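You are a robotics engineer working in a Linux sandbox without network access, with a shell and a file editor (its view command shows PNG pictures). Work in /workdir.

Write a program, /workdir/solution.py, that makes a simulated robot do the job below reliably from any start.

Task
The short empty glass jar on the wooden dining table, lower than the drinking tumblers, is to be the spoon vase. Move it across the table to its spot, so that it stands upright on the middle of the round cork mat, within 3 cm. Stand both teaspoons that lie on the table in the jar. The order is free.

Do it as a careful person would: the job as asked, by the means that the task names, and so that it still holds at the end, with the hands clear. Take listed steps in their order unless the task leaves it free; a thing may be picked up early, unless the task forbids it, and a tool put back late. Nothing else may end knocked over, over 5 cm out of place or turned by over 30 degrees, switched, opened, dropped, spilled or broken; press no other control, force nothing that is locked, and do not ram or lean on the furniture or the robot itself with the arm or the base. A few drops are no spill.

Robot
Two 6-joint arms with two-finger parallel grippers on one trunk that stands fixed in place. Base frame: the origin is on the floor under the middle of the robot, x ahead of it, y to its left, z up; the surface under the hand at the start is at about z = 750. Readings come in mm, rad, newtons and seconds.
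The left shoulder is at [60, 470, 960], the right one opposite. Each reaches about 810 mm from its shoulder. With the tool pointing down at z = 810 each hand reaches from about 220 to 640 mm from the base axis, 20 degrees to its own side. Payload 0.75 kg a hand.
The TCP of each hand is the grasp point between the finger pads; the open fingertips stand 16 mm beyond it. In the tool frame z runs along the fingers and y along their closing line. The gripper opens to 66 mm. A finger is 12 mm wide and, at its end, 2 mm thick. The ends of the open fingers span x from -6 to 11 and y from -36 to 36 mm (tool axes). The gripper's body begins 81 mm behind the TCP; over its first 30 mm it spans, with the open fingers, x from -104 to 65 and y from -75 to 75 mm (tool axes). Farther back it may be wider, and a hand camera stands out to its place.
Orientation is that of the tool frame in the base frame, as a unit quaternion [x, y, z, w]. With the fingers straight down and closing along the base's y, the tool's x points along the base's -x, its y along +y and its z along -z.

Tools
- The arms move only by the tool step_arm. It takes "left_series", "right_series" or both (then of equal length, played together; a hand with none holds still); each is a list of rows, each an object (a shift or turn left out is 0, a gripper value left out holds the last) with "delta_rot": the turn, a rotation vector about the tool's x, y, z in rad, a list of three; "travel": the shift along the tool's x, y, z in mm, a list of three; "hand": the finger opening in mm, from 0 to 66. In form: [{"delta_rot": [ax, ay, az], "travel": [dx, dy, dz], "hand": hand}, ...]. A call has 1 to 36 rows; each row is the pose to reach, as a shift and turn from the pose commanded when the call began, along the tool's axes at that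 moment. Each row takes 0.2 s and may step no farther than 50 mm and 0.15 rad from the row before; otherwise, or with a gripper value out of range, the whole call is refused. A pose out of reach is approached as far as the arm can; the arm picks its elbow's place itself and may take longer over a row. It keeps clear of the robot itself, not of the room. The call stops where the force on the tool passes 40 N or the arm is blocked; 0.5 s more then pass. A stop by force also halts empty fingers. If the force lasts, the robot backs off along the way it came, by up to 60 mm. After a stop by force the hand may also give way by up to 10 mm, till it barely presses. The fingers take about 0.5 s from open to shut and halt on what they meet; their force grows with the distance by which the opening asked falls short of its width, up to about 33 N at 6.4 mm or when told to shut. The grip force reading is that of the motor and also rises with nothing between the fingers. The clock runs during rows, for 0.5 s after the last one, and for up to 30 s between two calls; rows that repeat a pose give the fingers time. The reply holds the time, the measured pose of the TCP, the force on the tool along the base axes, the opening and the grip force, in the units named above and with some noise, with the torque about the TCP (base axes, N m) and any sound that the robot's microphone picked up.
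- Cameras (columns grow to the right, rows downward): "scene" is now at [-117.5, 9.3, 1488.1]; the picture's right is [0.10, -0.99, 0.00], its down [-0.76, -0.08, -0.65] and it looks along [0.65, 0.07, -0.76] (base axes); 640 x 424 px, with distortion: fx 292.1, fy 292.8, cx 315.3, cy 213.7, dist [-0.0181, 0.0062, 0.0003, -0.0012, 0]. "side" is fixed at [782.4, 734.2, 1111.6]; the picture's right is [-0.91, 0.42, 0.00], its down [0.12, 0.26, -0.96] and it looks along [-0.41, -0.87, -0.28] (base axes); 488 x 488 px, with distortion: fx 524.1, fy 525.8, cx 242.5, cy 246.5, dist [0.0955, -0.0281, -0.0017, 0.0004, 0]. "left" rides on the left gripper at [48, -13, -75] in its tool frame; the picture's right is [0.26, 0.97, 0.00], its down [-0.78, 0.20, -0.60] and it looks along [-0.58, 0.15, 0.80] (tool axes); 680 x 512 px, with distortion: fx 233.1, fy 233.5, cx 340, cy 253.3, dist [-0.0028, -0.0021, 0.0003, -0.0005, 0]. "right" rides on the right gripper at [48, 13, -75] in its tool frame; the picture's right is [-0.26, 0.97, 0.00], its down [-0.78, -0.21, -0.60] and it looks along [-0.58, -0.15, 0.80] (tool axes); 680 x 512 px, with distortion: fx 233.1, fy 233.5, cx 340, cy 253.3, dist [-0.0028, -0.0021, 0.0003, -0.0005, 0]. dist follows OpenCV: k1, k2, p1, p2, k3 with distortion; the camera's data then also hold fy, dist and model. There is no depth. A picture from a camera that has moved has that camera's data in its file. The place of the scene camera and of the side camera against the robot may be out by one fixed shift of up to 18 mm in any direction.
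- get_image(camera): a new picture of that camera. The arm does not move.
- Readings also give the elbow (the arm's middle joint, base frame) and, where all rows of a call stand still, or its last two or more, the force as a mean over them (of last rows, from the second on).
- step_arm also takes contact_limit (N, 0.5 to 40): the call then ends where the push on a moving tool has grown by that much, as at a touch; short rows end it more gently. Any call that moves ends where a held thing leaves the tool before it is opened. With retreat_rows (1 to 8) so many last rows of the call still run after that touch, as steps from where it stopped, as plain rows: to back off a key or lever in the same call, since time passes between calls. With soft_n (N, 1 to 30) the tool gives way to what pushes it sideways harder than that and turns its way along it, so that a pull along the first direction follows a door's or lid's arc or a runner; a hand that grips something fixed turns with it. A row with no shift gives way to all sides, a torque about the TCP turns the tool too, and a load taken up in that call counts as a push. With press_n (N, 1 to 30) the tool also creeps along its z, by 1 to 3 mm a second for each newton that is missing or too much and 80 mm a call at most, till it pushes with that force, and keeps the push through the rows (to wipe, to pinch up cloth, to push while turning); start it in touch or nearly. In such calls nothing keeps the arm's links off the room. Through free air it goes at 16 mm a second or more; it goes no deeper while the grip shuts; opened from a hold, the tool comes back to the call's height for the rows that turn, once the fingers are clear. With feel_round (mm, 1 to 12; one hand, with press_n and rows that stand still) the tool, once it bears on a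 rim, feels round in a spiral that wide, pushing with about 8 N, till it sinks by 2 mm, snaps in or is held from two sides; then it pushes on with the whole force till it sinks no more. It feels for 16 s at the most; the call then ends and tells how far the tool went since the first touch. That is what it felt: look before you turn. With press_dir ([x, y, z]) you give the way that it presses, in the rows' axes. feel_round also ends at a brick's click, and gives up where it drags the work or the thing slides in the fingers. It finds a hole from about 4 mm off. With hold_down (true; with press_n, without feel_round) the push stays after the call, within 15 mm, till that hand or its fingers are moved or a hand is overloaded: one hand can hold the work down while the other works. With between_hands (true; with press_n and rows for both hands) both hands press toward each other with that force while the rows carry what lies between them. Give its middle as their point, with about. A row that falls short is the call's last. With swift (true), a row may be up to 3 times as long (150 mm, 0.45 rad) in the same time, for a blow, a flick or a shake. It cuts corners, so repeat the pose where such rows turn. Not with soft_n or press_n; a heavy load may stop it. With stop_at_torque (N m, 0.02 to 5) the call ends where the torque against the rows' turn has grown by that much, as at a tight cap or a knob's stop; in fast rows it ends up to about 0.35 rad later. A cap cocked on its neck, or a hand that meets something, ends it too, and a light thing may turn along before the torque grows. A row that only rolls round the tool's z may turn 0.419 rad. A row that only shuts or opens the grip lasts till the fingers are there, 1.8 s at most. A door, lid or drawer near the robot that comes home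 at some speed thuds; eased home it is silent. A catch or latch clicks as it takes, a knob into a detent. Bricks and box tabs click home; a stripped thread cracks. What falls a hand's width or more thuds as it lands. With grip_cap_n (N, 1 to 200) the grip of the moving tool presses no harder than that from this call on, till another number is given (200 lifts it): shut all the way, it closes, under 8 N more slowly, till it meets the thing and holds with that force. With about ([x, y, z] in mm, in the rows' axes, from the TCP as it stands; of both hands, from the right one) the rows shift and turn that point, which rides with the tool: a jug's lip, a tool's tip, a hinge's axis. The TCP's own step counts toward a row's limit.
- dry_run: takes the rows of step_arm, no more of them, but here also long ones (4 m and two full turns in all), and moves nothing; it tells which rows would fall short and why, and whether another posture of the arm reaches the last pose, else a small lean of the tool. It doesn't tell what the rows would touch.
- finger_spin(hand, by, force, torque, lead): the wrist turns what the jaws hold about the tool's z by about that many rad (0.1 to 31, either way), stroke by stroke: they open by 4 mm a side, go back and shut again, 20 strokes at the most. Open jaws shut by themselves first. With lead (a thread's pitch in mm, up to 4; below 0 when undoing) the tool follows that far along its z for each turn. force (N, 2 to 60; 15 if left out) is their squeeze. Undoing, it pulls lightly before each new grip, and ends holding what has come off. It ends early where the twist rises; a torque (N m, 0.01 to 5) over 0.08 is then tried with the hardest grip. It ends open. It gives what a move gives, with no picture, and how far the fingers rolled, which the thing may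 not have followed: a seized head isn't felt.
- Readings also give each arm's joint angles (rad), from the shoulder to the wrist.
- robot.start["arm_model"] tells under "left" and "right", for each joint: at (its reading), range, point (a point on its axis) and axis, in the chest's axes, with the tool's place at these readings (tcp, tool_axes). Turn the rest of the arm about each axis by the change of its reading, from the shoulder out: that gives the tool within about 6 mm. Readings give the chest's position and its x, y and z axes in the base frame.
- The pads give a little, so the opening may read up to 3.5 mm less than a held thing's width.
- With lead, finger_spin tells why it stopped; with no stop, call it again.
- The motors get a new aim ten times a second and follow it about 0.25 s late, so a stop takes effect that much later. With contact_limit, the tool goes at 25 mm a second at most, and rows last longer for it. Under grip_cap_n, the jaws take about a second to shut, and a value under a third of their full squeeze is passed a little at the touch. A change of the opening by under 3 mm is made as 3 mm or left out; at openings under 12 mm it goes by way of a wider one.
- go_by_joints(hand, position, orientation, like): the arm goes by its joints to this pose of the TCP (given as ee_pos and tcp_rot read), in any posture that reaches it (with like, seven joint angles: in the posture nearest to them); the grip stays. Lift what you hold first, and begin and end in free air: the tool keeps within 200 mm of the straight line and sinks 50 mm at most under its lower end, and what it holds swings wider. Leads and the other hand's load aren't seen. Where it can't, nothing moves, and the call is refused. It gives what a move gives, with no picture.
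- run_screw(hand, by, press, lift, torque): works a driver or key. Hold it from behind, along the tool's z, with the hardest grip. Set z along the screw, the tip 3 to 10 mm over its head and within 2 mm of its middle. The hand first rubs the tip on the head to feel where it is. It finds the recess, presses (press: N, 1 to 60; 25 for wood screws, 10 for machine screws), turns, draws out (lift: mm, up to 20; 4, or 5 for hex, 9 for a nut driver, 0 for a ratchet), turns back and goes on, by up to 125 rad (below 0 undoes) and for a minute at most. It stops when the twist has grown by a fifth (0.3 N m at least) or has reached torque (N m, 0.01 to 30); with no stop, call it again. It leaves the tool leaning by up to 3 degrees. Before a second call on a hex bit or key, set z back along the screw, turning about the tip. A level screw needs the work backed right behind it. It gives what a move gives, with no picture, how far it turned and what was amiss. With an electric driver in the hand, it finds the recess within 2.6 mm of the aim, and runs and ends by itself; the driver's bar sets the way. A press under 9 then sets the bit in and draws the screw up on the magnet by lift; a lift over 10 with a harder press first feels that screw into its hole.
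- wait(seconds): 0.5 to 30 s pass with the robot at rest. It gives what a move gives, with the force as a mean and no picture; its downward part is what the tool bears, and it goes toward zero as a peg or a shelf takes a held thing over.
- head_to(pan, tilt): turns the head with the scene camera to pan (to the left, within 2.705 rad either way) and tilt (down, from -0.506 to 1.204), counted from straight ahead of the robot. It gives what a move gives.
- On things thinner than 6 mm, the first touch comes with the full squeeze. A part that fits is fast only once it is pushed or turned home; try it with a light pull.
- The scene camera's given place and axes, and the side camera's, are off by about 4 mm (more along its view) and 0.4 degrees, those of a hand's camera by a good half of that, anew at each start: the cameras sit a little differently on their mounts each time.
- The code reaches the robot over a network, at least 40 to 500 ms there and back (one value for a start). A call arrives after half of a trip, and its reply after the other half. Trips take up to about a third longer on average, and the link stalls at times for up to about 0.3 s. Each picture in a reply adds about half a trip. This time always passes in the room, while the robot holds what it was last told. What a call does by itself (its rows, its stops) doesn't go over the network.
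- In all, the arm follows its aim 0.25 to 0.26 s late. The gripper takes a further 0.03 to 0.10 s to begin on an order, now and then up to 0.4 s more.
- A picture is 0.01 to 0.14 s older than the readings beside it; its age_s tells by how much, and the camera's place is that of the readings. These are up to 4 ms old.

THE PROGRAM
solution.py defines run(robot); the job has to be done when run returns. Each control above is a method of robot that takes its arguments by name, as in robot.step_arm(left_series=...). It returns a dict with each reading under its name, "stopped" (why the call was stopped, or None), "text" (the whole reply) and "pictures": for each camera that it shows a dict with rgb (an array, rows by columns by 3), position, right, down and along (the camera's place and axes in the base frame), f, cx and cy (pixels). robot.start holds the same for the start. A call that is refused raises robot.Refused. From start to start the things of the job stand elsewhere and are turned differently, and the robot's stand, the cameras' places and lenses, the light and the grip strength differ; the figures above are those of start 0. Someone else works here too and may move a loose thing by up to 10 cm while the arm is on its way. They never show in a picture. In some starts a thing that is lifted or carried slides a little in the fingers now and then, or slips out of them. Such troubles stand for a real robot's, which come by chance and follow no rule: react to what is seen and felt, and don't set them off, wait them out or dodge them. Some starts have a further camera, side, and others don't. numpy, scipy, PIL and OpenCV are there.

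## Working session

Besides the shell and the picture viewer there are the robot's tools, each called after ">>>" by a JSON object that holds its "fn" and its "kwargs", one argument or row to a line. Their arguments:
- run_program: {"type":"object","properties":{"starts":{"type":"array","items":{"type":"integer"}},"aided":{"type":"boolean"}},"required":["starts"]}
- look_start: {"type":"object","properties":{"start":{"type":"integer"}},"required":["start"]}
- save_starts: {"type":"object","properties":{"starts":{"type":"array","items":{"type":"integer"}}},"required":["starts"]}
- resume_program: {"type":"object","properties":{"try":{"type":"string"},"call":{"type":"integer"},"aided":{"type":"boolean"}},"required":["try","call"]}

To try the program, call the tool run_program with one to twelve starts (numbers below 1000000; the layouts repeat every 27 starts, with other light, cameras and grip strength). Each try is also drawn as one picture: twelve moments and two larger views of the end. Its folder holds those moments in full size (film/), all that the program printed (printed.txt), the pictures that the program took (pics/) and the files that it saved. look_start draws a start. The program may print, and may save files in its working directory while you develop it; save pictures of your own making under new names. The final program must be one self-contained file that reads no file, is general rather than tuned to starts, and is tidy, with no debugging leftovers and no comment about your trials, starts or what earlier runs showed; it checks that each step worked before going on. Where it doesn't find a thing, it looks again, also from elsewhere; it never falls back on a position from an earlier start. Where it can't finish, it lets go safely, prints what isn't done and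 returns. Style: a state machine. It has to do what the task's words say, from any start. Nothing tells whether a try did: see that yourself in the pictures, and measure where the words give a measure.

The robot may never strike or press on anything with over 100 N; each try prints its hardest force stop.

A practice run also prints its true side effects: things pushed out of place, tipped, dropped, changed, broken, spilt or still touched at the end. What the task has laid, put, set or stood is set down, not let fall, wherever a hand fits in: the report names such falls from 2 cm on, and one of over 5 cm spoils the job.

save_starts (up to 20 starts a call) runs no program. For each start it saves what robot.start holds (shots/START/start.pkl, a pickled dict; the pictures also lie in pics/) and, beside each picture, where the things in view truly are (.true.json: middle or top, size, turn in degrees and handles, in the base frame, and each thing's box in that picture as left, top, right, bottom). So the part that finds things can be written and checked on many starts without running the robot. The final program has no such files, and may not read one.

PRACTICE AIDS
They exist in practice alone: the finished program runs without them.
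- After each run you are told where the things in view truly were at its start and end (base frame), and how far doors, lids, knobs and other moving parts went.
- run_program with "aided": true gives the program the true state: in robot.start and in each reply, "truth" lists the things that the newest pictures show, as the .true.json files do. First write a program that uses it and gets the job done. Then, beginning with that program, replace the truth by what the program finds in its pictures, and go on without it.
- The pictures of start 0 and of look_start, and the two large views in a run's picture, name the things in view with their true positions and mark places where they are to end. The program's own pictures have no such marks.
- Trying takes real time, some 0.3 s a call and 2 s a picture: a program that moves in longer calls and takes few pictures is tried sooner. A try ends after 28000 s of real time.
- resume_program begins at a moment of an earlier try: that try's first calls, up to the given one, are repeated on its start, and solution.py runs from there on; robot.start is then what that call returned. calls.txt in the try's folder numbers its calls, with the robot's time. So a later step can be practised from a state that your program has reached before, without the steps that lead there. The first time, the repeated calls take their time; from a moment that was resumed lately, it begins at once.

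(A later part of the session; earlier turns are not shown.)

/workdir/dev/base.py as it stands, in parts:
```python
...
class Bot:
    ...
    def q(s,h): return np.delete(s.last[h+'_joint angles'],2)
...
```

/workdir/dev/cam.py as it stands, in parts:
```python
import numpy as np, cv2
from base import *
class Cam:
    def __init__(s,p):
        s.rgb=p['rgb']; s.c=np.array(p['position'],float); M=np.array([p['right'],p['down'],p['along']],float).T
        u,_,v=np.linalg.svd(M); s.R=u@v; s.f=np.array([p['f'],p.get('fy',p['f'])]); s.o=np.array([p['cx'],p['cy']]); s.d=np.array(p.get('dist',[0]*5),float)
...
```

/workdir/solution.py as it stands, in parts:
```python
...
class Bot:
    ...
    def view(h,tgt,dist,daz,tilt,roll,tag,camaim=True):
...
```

```bash
cd /workdir; mkdir -p src; cat > src/a_geometry.py <<'E'
"""Stand the jelly jar on the cork mat, then stand both teaspoons in the jar.

Things are found by matching their known outlines to edges in the pictures. The same
matches feed a Kalman filter that learns how far each hand and camera truly is from its
readings. A state machine moves the things and looks at the result of every step.

Lengths are in mm and angles in rad. A pose is a 4 x 4 matrix in the base frame.
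"""

import copy
import itertools

import cv2
import numpy as np

TABLE_Z = 750.0
MAT_RADIUS, MAT_HEIGHT = 74.6, 12.0
JAR_PROFILE = ((30.0, 0.0), (33.3, 4.5), (33.3, 59.0), (28.0, 73.0), (28.0, 88.0))  # radius, z
JAR_RADIUS, JAR_HEIGHT, JAR_FLOOR, JAR_MOUTH = 34.0, 88.0, 5.0, 25.0
SPOON_HALF = 72.0  # a spoon's x runs from its handle's end at -72 to its bowl's tip at 72
WORK_AREA = ((230.0, 830.0), (-620.0, 560.0))
DEG = np.pi / 180
UP = np.array([0.0, 0.0, 1.0])


# ----------------------------------------------------------------------------- geometry

def about_x(angle):
    c, s = np.cos(angle), np.sin(angle)
    return np.array([[1, 0, 0], [0, c, -s], [0, s, c]])


def about_y(angle):
    c, s = np.cos(angle), np.sin(angle)
    return np.array([[c, 0, s], [0, 1, 0], [-s, 0, c]])


def about_z(angle):
    c, s = np.cos(angle), np.sin(angle)
    return np.array([[c, -s, 0], [s, c, 0], [0, 0, 1]])


def rotation(vector):
    return cv2.Rodrigues(np.array(vector, float))[0]


def rotation_vector(matrix):
    return Rotation.from_matrix(matrix).as_rotvec()


def make_pose(position=(0, 0, 0), axes=None):
    pose = np.eye(4)
    pose[:3, 3] = position
    if axes is not None:
        pose[:3, :3] = axes
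    return pose


def invert(pose):
    return make_pose(-pose[:3, 3] @ pose[:3, :3], pose[:3, :3].T)


def carry(pose, points):
    """Points given in the pose's own frame, in the frame that the pose is given in."""
    return np.asarray(points, float) @ pose[:3, :3].T + pose[:3, 3]


def shifted(pose, shift):
    return make_pose(pose[:3, 3] + shift, pose[:3, :3])


def nudged(pose, change):
    """The pose shifted by change[:3] and turned in its place by change[3:]."""
    return make_pose(pose[:3, 3] + change[:3], rotation(change[3:]) @ pose[:3, :3])


def difference(goal, pose):
    """The change that nudges pose onto goal."""
    return np.r_[goal[:3, 3] - pose[:3, 3], rotation_vector(goal[:3, :3] @ pose[:3, :3].T)]


def heading(vector):
    return np.arctan2(vector[1], vector[0])


def level(angle):
    return np.array([np.cos(angle), np.sin(angle), 0.0])


def gap(a, b):
    """The distance between two places as seen from above."""
    return float(np.hypot(a[0] - b[0], a[1] - b[1]))


def tool_axes(azimuth, tilt):
    """The fingers point along the azimuth, tilt away from straight down, camera below."""
    return about_z(azimuth) @ about_y(np.pi - tilt)


def spread(mm, degrees):
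    """Standard deviations of a shift and a turn, as six numbers."""
    return np.r_[np.broadcast_to(mm, 3), np.broadcast_to(degrees, 3) * DEG]


# --------------------------------------------------------------------------- kinematics

UPPER_ARM, ELBOW_SET, FOREARM, HAND = np.hypot(300, 59.5), np.arctan2(59.5, 300), 300.0, 199.7
JOINT_LOW = np.array([-3.054, -1.815, 0.3, -3.054, -1.832, -3.054])
JOINT_HIGH = np.array([3.054, 1.221, 3.106, 3.054, 2.199, 3.054])


class Chain:
    """One arm's six joints: base yaw, shoulder, elbow, forearm roll, wrist pitch, roll."""

    def __init__(self, side):
        self.sign = 1 if side == "right" else -1
        self.shoulder = np.array([60.0, -470.0 * self.sign, 960.0])

    def forward(self, q):
        base = about_z(self.sign * q[0])
        forearm = base @ about_y(q[1] + q[2])
        axes = forearm @ about_z(self.sign * q[3]) @ about_y(q[4]) @ about_z(self.sign * q[5])
        elbow = self.shoulder + UPPER_ARM * (base @ about_y(q[1] + ELBOW_SET))[:, 2]
        return make_pose(elbow + FOREARM * forearm[:, 2] + HAND * axes[:, 2], axes)

    def inverse(self, pose):
        """The elbow-up postures that reach the pose, whatever the joints' ranges."""
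        wrist = pose[:3, 3] - HAND * pose[:3, 2] - self.shoulder
        reach = np.linalg.norm(wrist)
        if not 50 < reach < UPPER_ARM + FOREARM - 0.1:
            return []
        at_shoulder = np.arccos((UPPER_ARM**2 + reach**2 - FOREARM**2) / (2 * UPPER_ARM * reach))
        at_wrist = np.arccos((FOREARM**2 + reach**2 - UPPER_ARM**2) / (2 * FOREARM * reach))
        slope = np.arccos(wrist[2] / reach)
        upper, lower = slope - at_shoulder - ELBOW_SET, slope + at_wrist
        m = (about_z(heading(wrist)) @ about_y(lower)).T @ pose[:3, :3]
        return [np.array([self.sign * heading(wrist), upper, lower - upper,
                          self.sign * heading(flip * m[:2, 2]),
                          flip * np.arccos(np.clip(m[2, 2], -1, 1)),
                          self.sign * np.arctan2(flip * m[2, 1], -flip * m[2, 0])])
                for flip in (1, -1)]

    def jacobian(self, q):
        pose = self.forward(q)
        return np.array([difference(self.forward(q + step), pose) / 1e-4
                         for step in np.eye(6) * 1e-4]).T


# ------------------------------------------------------------------------------- belief

class Belief:
    """A joint Gaussian over named blocks of unknowns."""

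    def __init__(self):
        self.slots = {}
        self.mean = np.zeros(0)
        self.cov = np.zeros((0, 0))

    def __getitem__(self, name):
        return self.mean[self.slots[name]]

    def reset(self, name, sigmas):
        if name not in self.slots:
            self.slots[name] = len(self.mean) + np.arange(len(sigmas))
            self.mean = np.pad(self.mean, (0, len(sigmas)))
            self.cov = np.pad(self.cov, (0, len(sigmas)))
        self.fade(name, 0.0, sigmas)

    def fade(self, name, kept, sigmas):
        """Keeps a share of what is known about a block; the rest is drawn anew."""
        slot = self.slots[name]
        self.mean[slot] *= kept
        self.cov[slot] *= kept
        self.cov[:, slot] *= kept
        self.cov[slot, slot] += (1 - kept**2) * np.square(sigmas)

    def at(self, mean):
        other = copy.copy(self)
        other.mean = mean
        return other

    def updated(self, errors, names, sigmas, guess=None, robust=True):
        """Iterated Kalman update towards errors(belief) = 0, which depend on these blocks.

        Gives the new belief, how surprising the errors were, and the sigmas that were used.
        """
        x = self.mean if guess is None else guess
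        used = sigmas
        for _ in range(3):
            error = errors(self.at(x))
            slope = np.zeros((len(error), len(x)))
            for i in np.concatenate([self.slots[name] for name in names]):
                step = np.zeros(len(x))
                step[i] = 1e-4
                slope[:, i] = (errors(self.at(x + step)) - error) / 1e-4
            innovation = slope @ (x - self.mean) - error
            for _ in range(3 if robust else 1):
                weight = np.linalg.inv(slope @ self.cov @ slope.T + np.diag(used**2))
                gain = self.cov @ slope.T @ weight
                if robust:
                    left = innovation - slope @ gain @ innovation
                    used = sigmas * np.sqrt(1 + (2 * left / sigmas) ** 2)
            x = self.mean + gain @ innovation
        result = self.at(x)
        cov = self.cov - gain @ slope @ self.cov
        result.cov = (cov + cov.T) / 2
        return result, float(innovation @ weight @ innovation), used
E
sed -i 's/^import numpy as np$/import numpy as np\nfrom scipy.spatial.transform import Rotation/' src/a_geometry.py
cat > src/b_vision.py <<'E'


# ------------------------------------------------------------------------------- shapes
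# A shape's outline(eye) gives points on its outline and their tangents, in the shape's own
# frame, running counter-clockwise as seen from the eye (K x 3, so K outlines at once).
# Its contrast(step) tells how much a step in (light, grey), inside less outside, is its edge.

class Mat:
    clear_edge = 0.22

    def outline(self, eye):
        a = np.linspace(0, 2 * np.pi, 40, endpoint=False)
        points = np.c_[MAT_RADIUS * np.cos(a), MAT_RADIUS * np.sin(a), np.full(40, MAT_HEIGHT)]
        return points[None], np.c_[-np.sin(a), np.cos(a), 0 * a][None]

    def contrast(self, step):
        blue = step[..., 0] + 0.6 * step[..., 1]
        return np.maximum(blue, -0.5 * blue)


class Spoon:
    clear_edge = 0.3
    END_WIDTH, NECK_WIDTH, NECK_X, BOWL_WIDTH = 6.8, 3.2, 30.0, 14.3  # half widths
    HANDLE_Z, BOWL_Z = 3.0, 6.5

    def __init__(self, up_to=SPOON_HALF):
        x = np.linspace(4 - SPOON_HALF, self.NECK_X - 4, 10)
        side = np.c_[x, -np.interp(x, (-SPOON_HALF, self.NECK_X), (self.END_WIDTH, self.NECK_WIDTH)),
                     np.full(10, self.HANDLE_Z)]
        a = np.linspace(-2.5, 2.5, 13)
        length = (SPOON_HALF - self.NECK_X) / 2
        bowl = np.c_[SPOON_HALF + length * (np.cos(a) - 1), self.BOWL_WIDTH * np.sin(a),
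                     np.full(13, self.BOWL_Z)]
        end = [(-SPOON_HALF, y, self.HANDLE_Z) for y in (-2.5, 0, 2.5)]
        points = np.vstack([side, side * (1, -1, 1), bowl, end])
        tangents = np.vstack([[(1, 0, 0)] * 10, [(-1, 0, 0)] * 10,
                              np.c_[-np.sin(a), self.BOWL_WIDTH / length * np.cos(a), 0 * a],
                              [(0, -1, 0)] * 3])
        wanted = points[:, 0] <= up_to
        self.points, self.tangents = points[wanted], tangents[wanted]

    def outline(self, eye):
        return self.points[None], self.tangents * np.sign(eye[:, 2])[:, None, None]

    def contrast(self, step):
        return np.maximum(step[..., 1], 0) + 0.7 * np.abs(step[..., 0])


class Vessel:
    """An upright body of revolution, from its profile and the number of points per piece."""

    def __init__(self, profile, counts, darker, lighter, clear_edge):
        self.radius, self.z = np.array(profile, float).T
        self.counts, self.clear_edge = counts, clear_edge
        self.darker, self.lighter = darker, lighter

    def outline(self, eye):
        radius, z = self.radius, self.z
        flare = np.diff(radius) / np.diff(z)
        away = np.maximum(np.hypot(eye[:, :1], eye[:, 1:2]), 1.0)
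        grazing = np.arccos(np.clip((radius[:-1] + flare * (eye[:, 2:] - z[:-1])) / away, -1, 1))
        facing = np.arctan2(eye[:, 1:2], eye[:, :1])

        def place(r, height, angle):
            r, height, angle = np.broadcast_arrays(r, height, facing + angle)
            return np.stack([r * np.cos(angle), r * np.sin(angle), height], -1)

        def half(side, ahead):
            share = (np.arange(self.counts[0]) + 0.5 + ahead) / self.counts[0]
            angle = share * grazing[:, 1:2]
            ring = (angle - ahead / self.counts[0] * grazing[:, 1:2] > grazing[:, :1]).astype(int)
            pieces = [place(radius[ring], z[ring], side * angle)]
            for k, count in enumerate(self.counts[1:], 1):
                share = (np.arange(count) + 0.5 + ahead) / count
                pieces.append(place(radius[k] + share * (radius[k + 1] - radius[k]),
                                    z[k] + share * (z[k + 1] - z[k]), side * grazing[:, k:k + 1]))
            return np.concatenate(pieces, 1)

        points = np.concatenate([half(1, 0), half(-1, 0)], 1)
        return points, 10 * (np.concatenate([half(1, 0.02), half(-1, -0.02)], 1) - points)

    def contrast(self, step):
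        return np.maximum(-self.darker * step[..., 0], self.lighter * step[..., 0])


class Fingertips:
    clear_edge = 0.5

    def __init__(self, opening):
        y = opening / 2
        corners = np.array([(14.4, y + 12, -10), (9.1, y + 1, 16), (9.1, y, 16), (-0.7, y, 16),
                            (-5.6, y, -10)])
        edges = ((0, 1, (0.3, 0.5, 0.7, 0.9)), (2, 3, (0.3, 0.5, 0.7)), (3, 4, (0.15, 0.3, 0.45)))
        points = np.array([corners[a] + k * (corners[b] - corners[a])
                           for a, b, shares in edges for k in shares])
        tangents = np.array([corners[b] - corners[a] for a, b, shares in edges for _ in shares])
        self.points = np.vstack([points, points * (1, -1, 1)])
        self.tangents = np.vstack([tangents, tangents * (-1, 1, -1)]) / 20

    def outline(self, eye):
        return self.points[None], self.tangents[None]

    def contrast(self, step):
        return -step[..., 0]


MAT, SPOON = Mat(), Spoon()
JAR = Vessel(JAR_PROFILE, (5, 8, 2, 2), darker=1.0, lighter=0.3, clear_edge=0.1)
TUMBLER = Vessel(((28, 0), (29, 4), (33.3, 115)), (1, 14), darker=0.8, lighter=1.0, clear_edge=0.1)
SHAKER = Vessel(((18, 0), (19, 4), (22, 35), (16, 66), (18, 77)), (3, 4, 4, 1),
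                darker=1.0, lighter=1.0, clear_edge=0.3)


# ------------------------------------------------------------------------------- vision

FINGER_SHADOW = np.array([(-1, 0, 16), (9, 0, 16), (17, 23, -29), (28, 22, -43), (28, 45, -52),
                          (10, 45, -70), (-24, 0, -72), (-24, 0, -56)], float)


class View:
    """One picture. For a hand camera, arm is the arm that carries it."""

    def __init__(self, picture, arms, camera):
        self.name = camera
        self.arm = arms.get(camera)
        self.readings = {arm: arm.q.copy() for arm in arms.values()}
        u, _, v = np.linalg.svd(np.array([picture[k] for k in ("right", "down", "along")]).T)
        self.told = make_pose(picture["position"], u @ v)
        self.focal = np.array([picture["f"], picture.get("fy", picture["f"])])
        self.centre = np.array([picture["cx"], picture["cy"]])
        self.distortion = np.array(picture.get("dist", np.zeros(5)), float)
        self.rgb = np.asarray(picture["rgb"], np.float32)[..., :3]
        self.free = np.ones(self.rgb.shape[:2], np.float32)
        self.layers = {}
        if self.arm:
            self.mount = invert(self.arm.chain.forward(self.arm.q)) @ self.told
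            self.opening = self.arm.opening

    def hide_fingers(self, belief):
        to_camera = invert(nudged(self.mount, belief[self.name + " camera"]))
        for side in (1, -1):
            v = carry(to_camera, (FINGER_SHADOW + (0, self.opening / 2, 0)) * (1, side, 1))
            corners = (v[:, :2] / v[:, 2:] * self.focal + self.centre).round().astype(np.int32)
            cv2.fillPoly(self.free, [corners], 0)
        self.free = cv2.erode(self.free, np.ones((11, 11), np.uint8))
        self.layers = {}

    def pose(self, belief):
        if not self.arm:
            return nudged(self.told, belief[self.name + " camera"])
        tool = self.arm.tool(belief, self.readings[self.arm])
        return tool @ nudged(self.mount, belief[self.name + " camera"])

    def unknowns(self):
        return {self.name + " camera"} | (self.arm.unknowns() if self.arm else set())

    def pixels(self, points):
        """Where points given in the camera's frame show."""
        depth = np.maximum(points[..., 2], 1.0)
        x, y = points[..., 0] / depth, points[..., 1] / depth
        k1, k2, p1, p2, k3 = self.distortion.tolist()
        r = np.minimum(x * x + y * y, 4.0)
        scale = 1 + r * (k1 + r * (k2 + r * k3))
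        return np.stack([x * scale + 2 * p1 * x * y + p2 * (r + 2 * x * x),
                         y * scale + 2 * p2 * x * y + p1 * (r + 2 * y * y)], -1) * self.focal + self.centre

    def sample(self, pixels, blur):
        """(light, grey, free) at these pixels (K x M x 2); free is 0 where nothing shows."""
        blur = round(blur, 1)
        if blur not in self.layers:
            rgb = cv2.GaussianBlur(self.rgb, (0, 0), blur)
            self.layers[blur] = np.dstack([np.log(rgb.mean(-1) + 10),
                                           np.log((rgb[..., 2] + 15) / (rgb[..., 0] + 15)), self.free])
        return cv2.remap(self.layers[blur], pixels.astype(np.float32), None, cv2.INTER_LINEAR,
                         borderMode=cv2.BORDER_CONSTANT)

    def trace(self, shape, poses):
        """A shape's outline at poses in the camera's frame: points, pixels, outward normals."""
        axes, places = poses[:, :3, :3].transpose(0, 2, 1), poses[:, None, :3, 3]
        points, tangents = shape.outline(-np.einsum("kij,kj->ki", axes, places[:, 0]))
        seen = points @ axes + places
        pixels = self.pixels(seen)
        along = self.pixels(seen + 0.2 * tangents @ axes) - pixels
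        along /= np.linalg.norm(along, axis=-1, keepdims=True) + 1e-9
        return points, pixels, np.stack([-along[..., 1], along[..., 0]], -1)

    def scores(self, shape, poses, slack):
        """How well the shape shows at each pose in the camera's frame, give or take slack mm."""
        scale = self.focal[0] / max(np.median(np.linalg.norm(poses[:, :3, 3], axis=1)), 60.0)
        blur = max(0.5, 0.5 * slack * scale)
        scores = []
        for first in range(0, len(poses), 8000):
            _, pixels, normals = self.trace(shape, poses[first:first + 8000])
            across = normals * (0.4 + blur)
            inside, outside = self.sample(pixels - across, blur), self.sample(pixels + across, blur)
            free = np.minimum(inside[..., 2], outside[..., 2]) > 0.99
            support = np.tanh(shape.contrast(inside - outside) / shape.clear_edge) * free
            scores.append(support.sum(1) / np.maximum(free.sum(1), 0.75 * free.shape[1]))
        return np.concatenate(scores)

    def edges(self, shape, pose, reach):
        """The strongest edge within reach pixels of each point of the outline.

        Gives the points, their edges' pixels, the normals, and the edges' strength, which
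        is below 0 where a point is hidden.
        """
        points, pixels, normals = (a[0] for a in self.trace(shape, pose[None]))
        offsets = np.arange(-reach - 1.5, reach + 1.6, 0.5)
        profile = self.sample(pixels[:, None] + normals[:, None] * offsets[:, None], 0.7)
        strength = shape.contrast(profile[:, :-4] - profile[:, 4:]) / shape.clear_edge
        offsets = offsets[2:-2]
        best = 1 + np.argmax((strength * np.exp(-0.5 * (offsets / reach) ** 2))[:, 1:-1], 1)
        before, peak, after = (strength[np.arange(len(best)), best + k] for k in (-1, 0, 1))
        fine = np.clip(0.5 * (before - after) / np.minimum(before - 2 * peak + after, -1e-6), -1, 1)
        found = pixels + normals * (offsets[best] + 0.5 * fine)[:, None]
        free = profile[..., 2].min(1) > 0.99
        return points, found, normals, np.where(free, np.maximum(peak, 0), -1.0)


def poses_at(places, yaws=(0.0,)):
    """Upright poses at all these places, each with all these yaws."""
    poses = np.array([make_pose(axes=about_z(yaw)) for yaw in yaws])[None].repeat(len(places), 0)
    poses[..., :3, 3] = np.asarray(places)[:, None]
    return poses.reshape(-1, 4, 4)


def grid(area, step, z):
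    x, y = np.meshgrid(*(np.arange(low, high + 0.01, step) for low, high in area), indexing="ij")
    return np.stack([x, y, np.full(x.shape, z)], -1)


def around(place, radius):
    return tuple((centre - radius, centre + radius) for centre in place[:2])


def search(view, belief, shape, area, z, count):
    """The likeliest places of a shape that rests at height z in an area: (score, pose)."""
    to_camera = invert(view.pose(belief))
    step = {MAT: 6.0, SPOON: 3.0}.get(shape, 3.5)
    places = grid(area, step, z)
    yaws = (0.0,)
    if shape is SPOON:
        flat = view.sample(view.pixels(carry(to_camera, places + Spoon.HANDLE_Z * UP)), 0.7)
        ridge = SPOON.contrast(cv2.blur(flat, (2, 2)) - cv2.medianBlur(cv2.blur(flat, (5, 5)), 5))
        ridge *= cv2.erode(flat[..., 2], np.ones((3, 3), np.uint8))
        wanted = np.argsort(-ridge, axis=None)[:1000 + ridge.size // 25]
        places, yaws = places.reshape(-1, 3)[wanted], np.arange(0, 360, 6) * DEG
    poses = poses_at(places.reshape(-1, 3), yaws)
    scores = view.scores(shape, to_camera @ poses, step)
    found = []
    for _ in range(count + 2):
        best = poses[np.argmax(scores)]
        scores[np.linalg.norm(poses[:, :3, 3] - best[:3, 3], axis=1) < 32] = -1
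        yaws = heading(best[:, 0]) + np.arange(-4, 5, 2) * DEG if shape is SPOON else (0.0,)
        close = poses_at(grid(around(best[:, 3], step * 1.34), step / 3, z).reshape(-1, 3), yaws)
        fine = view.scores(shape, to_camera @ close, step / 2)
        found.append((float(fine.max()), close[np.argmax(fine)]))
    return sorted(found, key=lambda entry: -entry[0])[:count]
E
cat > dev/load.py <<'E'
import glob,types,pickle,json,sys,time,numpy as np,cv2
np.set_printoptions(precision=2,suppress=True,linewidth=170)
def source(): return ''.join(open(f).read() for f in sorted(glob.glob('/workdir/src/*.py')))
S=types.ModuleType('S'); exec(compile(source(),'sol','exec'),S.__dict__)
def alltruth(s):
    T={}
    for f in glob.glob(f'/workdir/shots/{s}/pics/*.true.json'):
        for t in json.load(open(f))['things']:
            if 'centre' in t: T[(t['name'],tuple(t['centre']))]=t
    return list(T.values())
E
cat > dev/t_scene.py <<'E'
from load import *
for s in range(int(sys.argv[1]),int(sys.argv[2])):
    st=pickle.load(open(f'shots/{s}/start.pkl','rb')); T=alltruth(s)
    b=S.Belief(); b.reset('scene camera',S.spread(10,.5)); v=S.View(st['pictures']['scene'],{},'scene'); o=f'{s:2d}'; t0=time.time()
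    for key,shape,n in(('triv',S.MAT,2),('jar',S.JAR,3),('spoon',S.SPOON,4)):
        o+=' | '+key
        for sc,p in S.search(v,b,shape,S.WORK_AREA,750,n):
            t=min([t for t in T if 'yaw' in t],key=lambda t:S.gap(t['centre'],p[:,3])); d=S.gap(t['centre'],p[:,3])
            tag='?' if d>40 else ('*' if key in t['name'] else t['name'][:3])
            if tag=='*' and key=='spoon' and np.cos(S.heading(p[:,0])-np.radians(t['yaw']))<.9: tag='flip'
            o+=f' {sc:.2f}{tag}'
    print(o,f'{time.time()-t0:.1f}s')
E
python3 dev/t_scene.py 0 15 > /tmp/o1 & python3 dev/t_scene.py 15 30 > /tmp/o2; wait; cat /tmp/o1 /tmp/o2
```

```text
 0 | triv 0.91* 0.79? | jar 0.99? 0.94? 0.92* | spoon 0.94? 0.92? 0.92? 0.91* 1.9s
 1 | triv 1.00* 0.78? | jar 0.90? 0.87? 0.87? | spoon 0.93? 0.92? 0.92? 0.90? 1.7s
 2 | triv 0.98* 0.78? | jar 0.94* 0.90? 0.84? | spoon 0.97* 0.91? 0.91? 0.88? 1.6s
 3 | triv 0.93* 0.70? | jar 0.99* 0.94? 0.90? | spoon 0.99* 0.93? 0.92? 0.88? 1.6s
 4 | triv 0.92* 0.76? | jar 0.96* 0.93? 0.89? | spoon 0.96* 0.90? 0.88? 0.88? 1.7s
 5 | triv 0.99* 0.74? | jar 0.96? 0.89? 0.85? | spoon 0.94for 0.93* 0.91? 0.90? 1.7s
 6 | triv 0.89* 0.66? | jar 0.97* 0.87? 0.74tea | spoon 0.99* 0.93for 0.91for 0.88? 1.7s
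 7 | triv 0.99* 0.82? | jar 0.91* 0.91? 0.89? | spoon 0.95? 0.94* 0.93? 0.93? 1.7s
 8 | triv 0.98* 0.71? | jar 0.95? 0.95* 0.94? | spoon 0.94? 0.92? 0.92? 0.91? 1.7s
 9 | triv 1.00* 0.79? | jar 0.93? 0.90? 0.90? | spoon 0.93? 0.93? 0.93? 0.92? 1.7s
10 | triv 0.84* 0.69? | jar 0.95* 0.87? 0.87? | spoon 0.91? 0.91for 0.90? 0.90* 1.7s
11 | triv 0.94* 0.84? | jar 0.94? 0.89? 0.88? | spoon 0.93* 0.92? 0.89? 0.89? 1.7s
12 | triv 0.76* 0.71? | jar 0.97* 0.88? 0.87? | spoon 0.99* 0.95* 0.95for 0.92for 1.7s
13 | triv 0.98* 0.73? | jar 0.96* 0.88? 0.82? | spoon 0.93? 0.92? 0.91? 0.90? 1.6s
14 | triv 0.99* 0.66? | jar 0.86? 0.84? 0.83? | spoon 0.94* 0.93? 0.92? 0.90? 1.6s
15 | triv 0.98* 0.92? | jar 0.92? 0.92? 0.91* | spoon 0.96* 0.94? 0.91for 0.90? 1.9s
16 | triv 0.98* 0.71? | jar 0.95* 0.93? 0.90? | spoon 0.94? 0.94? 0.91? 0.90? 1.7s
17 | triv 0.98* 0.75? | jar 0.97? 0.94? 0.93* | spoon 0.95? 0.94? 0.92? 0.92? 1.6s
18 | triv 0.99* 0.73? | jar 0.91? 0.90* 0.89? | spoon 0.98* 0.93? 0.92for 0.91* 1.6s
19 | triv 0.84* 0.80? | jar 0.95? 0.92* 0.91pep | spoon 0.97* 0.93cor 0.92for 0.92? 1.7s
20 | triv 0.93* 0.78? | jar 0.94? 0.93? 0.92* | spoon 0.94? 0.91for 0.89* 0.89for 1.7s
21 | triv 0.84? 0.82? | jar 0.95? 0.91? 0.90? | spoon 0.97* 0.92? 0.92? 0.92? 1.7s
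22 | triv 0.93* 0.75? | jar 0.95* 0.93? 0.85? | spoon 0.95* 0.93for 0.91? 0.88? 1.7s
23 | triv 0.84? 0.80* | jar 0.93? 0.92? 0.89* | spoon 0.94? 0.94* 0.93? 0.91? 1.7s
24 | triv 0.95* 0.71? | jar 0.94? 0.89* 0.89? | spoon 0.96* 0.92for 0.92? 0.92for 1.7s
25 | triv 0.93* 0.74? | jar 0.95* 0.87? 0.87? | spoon 0.97* 0.94? 0.91? 0.90? 1.7s
26 | triv 0.81* 0.75? | jar 0.97* 0.94? 0.93? | spoon 0.93? 0.93* 0.92? 0.92? 1.7s
27 | triv 0.99* 0.75? | jar 0.92* 0.89? 0.79? | spoon 0.91? 0.91for 0.91for 0.90* 1.7s
28 | triv 0.95* 0.77? | jar 0.92* 0.90? 0.89? | spoon 0.94* 0.92? 0.90? 0.90? 1.6s
29 | triv 0.99* 0.81? | jar 0.96* 0.88? 0.86? | spoon 0.97* 0.94for 0.93? 0.87? 1.6s
```

```bash
cd /workdir; python3 - <<'E'
import re
s=open('src/b_vision.py').read()
s=s.replace('''            across = normals * (0.4 + blur)
            inside, outside = self.sample(pixels - across, blur), self.sample(pixels + across, blur)
            free = np.minimum(inside[..., 2], outside[..., 2]) > 0.99
            support = np.tanh(shape.contrast(inside - outside) / shape.clear_edge) * free
            scores.append(support.sum(1) / np.maximum(free.sum(1), 0.75 * free.shape[1]))
        return np.concatenate(scores)
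''','''            across = normals * (0.4 + blur)
            along = across[..., ::-1] * (1, -1)
            inside, outside, beyond, ahead, behind = (
                self.sample(pixels + offset, blur)
                for offset in (-across, across, 3 * across, along, -along))
            free = np.minimum(inside[..., 2], beyond[..., 2]) > 0.99
            edge = shape.contrast(inside - outside)
            clutter = sum(np.maximum(shape.contrast(step), shape.contrast(-step))
                          for step in (ahead - behind, outside - beyond))
            support = free * np.tanh(edge / (shape.clear_edge + CL * clutter))
            parts = (support @ shape.parts + 0.4) / (free @ shape.parts + 1)
            whole = support.sum(1) / np.maximum(free.sum(1), 0.75 * free.shape[1])
            scores.append(np.sqrt(whole * np.sort(parts, 1)[:, :2].mean(1)))
        return np.concatenate(scores)
''')
s=s.replace('''class Mat:
    clear_edge = 0.22
''','''def membership(labels):
    """A points x parts matrix that tells to which part of an outline each point belongs."""
    return (np.array(labels)[:, None] == np.unique(labels)).astype(float)


class Mat:
    clear_edge = 0.22
    parts = membership(np.arange(40) // 8)
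''')
s=s.replace('''tangents[wanted]

''','''tangents[wanted]
        self.parts = membership(np.repeat(range(6), (10, 10, 4, 5, 4, 3))[wanted])

''')
s=s.replace('''        self.darker, self.lighter = darker, lighter
''','''        self.darker, self.lighter = darker, lighter
        self.parts = membership(np.arange(2 * sum(counts)) * 6 // (2 * sum(counts)))
''')
s=s.replace('''tangents * (-1, 1, -1)]) / 20
''','''tangents * (-1, 1, -1)]) / 20
        self.parts = membership(np.arange(20) // 10)
''')
s=s.replace('''            self.opening = self.arm.opening
''','''            self.opening = self.arm.opening
        else:
            black = (self.rgb.max(-1) < 90) & (np.ptp(self.rgb, axis=-1) < 22)
            black = cv2.morphologyEx(black.astype(np.uint8), cv2.MORPH_OPEN, np.ones((9, 9), np.uint8))
            self.free -= cv2.dilate(black, np.ones((7, 7), np.uint8))
''')
s=s.replace("MAT, SPOON = Mat(), Spoon()","CL=1.0\nMAT, SPOON = Mat(), Spoon()")
s=s.replace("np.sqrt(whole * np.sort","np.sqrt(np.maximum(whole, 0) * np.sort")
open('src/b_vision.py','w').write(s)
E
python3 dev/t_scene.py 0 15 > /tmp/o1 & python3 dev/t_scene.py 15 30 > /tmp/o2; wait; cat /tmp/o1 /tmp/o2
```

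```text
 0 | triv 0.65* 0.35? | jar 0.67* 0.52? 0.45? | spoon 0.56* 0.50? 0.48* 0.46? 4.8s
 1 | triv 0.84* 0.36? | jar 0.51* 0.51? 0.45? | spoon 0.70* 0.61* 0.48? 0.48? 4.4s
 2 | triv 0.79* 0.39? | jar 0.68* 0.45? 0.41? | spoon 0.62* 0.51? 0.50? 0.50? 4.2s
 3 | triv 0.73* 0.38? | jar 0.75* 0.45pep 0.40pep | spoon 0.64* 0.51? 0.48? 0.47? 4.0s
 4 | triv 0.72* 0.39? | jar 0.78* 0.51pep 0.49? | spoon 0.56* 0.51? 0.51? 0.48? 4.5s
 5 | triv 0.80* 0.37? | jar 0.57* 0.40? 0.39? | spoon 0.66* 0.51for 0.51for 0.49? 4.0s
 6 | triv 0.65* 0.36? | jar 0.73* 0.42pep 0.39tea | spoon 0.60* 0.54* 0.51? 0.47? 4.3s
 7 | triv 0.78* 0.36? | jar 0.65* 0.48? 0.46? | spoon 0.55* 0.53? 0.53? 0.48? 4.0s
 8 | triv 0.76* 0.38? | jar 0.71* 0.52? 0.46? | spoon 0.62* 0.57? 0.54? 0.53? 4.3s
 9 | triv 0.84* 0.46? | jar 0.61* 0.51? 0.50? | spoon 0.56? 0.53? 0.52? 0.52? 4.4s
10 | triv 0.60* 0.42? | jar 0.75* 0.44? 0.43pep | spoon 0.60* 0.54* 0.54? 0.45? 4.6s
11 | triv 0.72* 0.38? | jar 0.55? 0.48* 0.45? | spoon 0.57* 0.54* 0.50? 0.49? 4.5s
12 | triv 0.44* 0.40? | jar 0.74* 0.40? 0.39? | spoon 0.67* 0.67* 0.56for 0.51? 2.8s
13 | triv 0.74* 0.39? | jar 0.72* 0.44? 0.43? | spoon 0.65* 0.57? 0.56? 0.52? 2.4s
14 | triv 0.76* 0.33? | jar 0.47? 0.43? 0.42* | spoon 0.60* 0.47? 0.47? 0.46? 3.2s
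15 | triv 0.77* 0.38? | jar 0.68* 0.52? 0.46? | spoon 0.63* 0.50? 0.45? 0.45? 4.5s
16 | triv 0.71* 0.38? | jar 0.71* 0.57pep 0.45pep | spoon 0.52? 0.48flip 0.48? 0.47? 4.4s
17 | triv 0.83* 0.40? | jar 0.66* 0.56? 0.55pep | spoon 0.68* 0.55? 0.52? 0.51? 4.5s
18 | triv 0.70* 0.35? | jar 0.68* 0.49? 0.43? | spoon 0.68* 0.57* 0.53? 0.52? 4.5s
19 | triv 0.54* 0.42? | jar 0.70* 0.58pep 0.56pep | spoon 0.61* 0.54? 0.52cor 0.50? 4.5s
20 | triv 0.78* 0.35? | jar 0.59* 0.53? 0.42? | spoon 0.55* 0.52* 0.49? 0.46? 3.8s
21 | triv 0.42* 0.39? | jar 0.57* 0.46pep 0.43? | spoon 0.58* 0.55* 0.48? 0.48? 4.5s
22 | triv 0.72* 0.37? | jar 0.66* 0.42? 0.41? | spoon 0.63* 0.48? 0.48for 0.45? 4.6s
23 | triv 0.52* 0.43? | jar 0.62* 0.54? 0.50pep | spoon 0.57* 0.53? 0.52? 0.51? 4.2s
24 | triv 0.74* 0.37? | jar 0.66* 0.43? 0.43? | spoon 0.59* 0.54* 0.49? 0.48for 4.0s
25 | triv 0.72* 0.40? | jar 0.66* 0.46pep 0.42? | spoon 0.66* 0.49? 0.49? 0.48? 4.2s
26 | triv 0.54* 0.35? | jar 0.70* 0.49pep 0.46? | spoon 0.65* 0.51? 0.49? 0.45? 4.4s
27 | triv 0.78* 0.41? | jar 0.72* 0.44? 0.43? | spoon 0.60* 0.54* 0.53? 0.50for 5.8s
28 | triv 0.64* 0.48? | jar 0.62* 0.56? 0.51? | spoon 0.61* 0.51? 0.51? 0.49? 3.4s
29 | triv 0.85* 0.38? | jar 0.74* 0.39? 0.35? | spoon 0.65* 0.50? 0.49for 0.49? 2.1s
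```

```bash
cd /workdir; cat > dev/t_fp.py <<'E'
from load import *
ims=[]
for s in map(int,sys.argv[1:]):
    st=pickle.load(open(f'shots/{s}/start.pkl','rb'))
    b=S.Belief(); b.reset('scene camera',S.spread(10,.5)); v=S.View(st['pictures']['scene'],{},'scene')
    im=cv2.resize(v.rgb[...,::-1]*(.5+.5*v.free[...,None]),None,fx=2,fy=2,interpolation=cv2.INTER_CUBIC).clip(0,255).astype(np.uint8)
    for shape,n,col in((S.JAR,3,(255,255,0)),(S.SPOON,5,(0,255,0))):
        for sc,p in S.search(v,b,shape,S.WORK_AREA,750,n):
            u=v.trace(shape,(S.invert(v.pose(b))@p)[None])[1][0]*2+.5
            for a in u: im[int(np.clip(a[1],0,847)),int(np.clip(a[0],0,1279))]=col
            cv2.putText(im,f'{sc:.2f}',tuple(u.max(0).astype(int)),0,.45,col)
    ims.append(im[170:650,200:1100])
cv2.imwrite('v/a.jpg',np.vstack([np.hstack(ims[:2]),np.hstack(ims[2:4])]),[1,92])
E
python3 dev/t_fp.py 9 16 8 13
```

```text
(no output)
```

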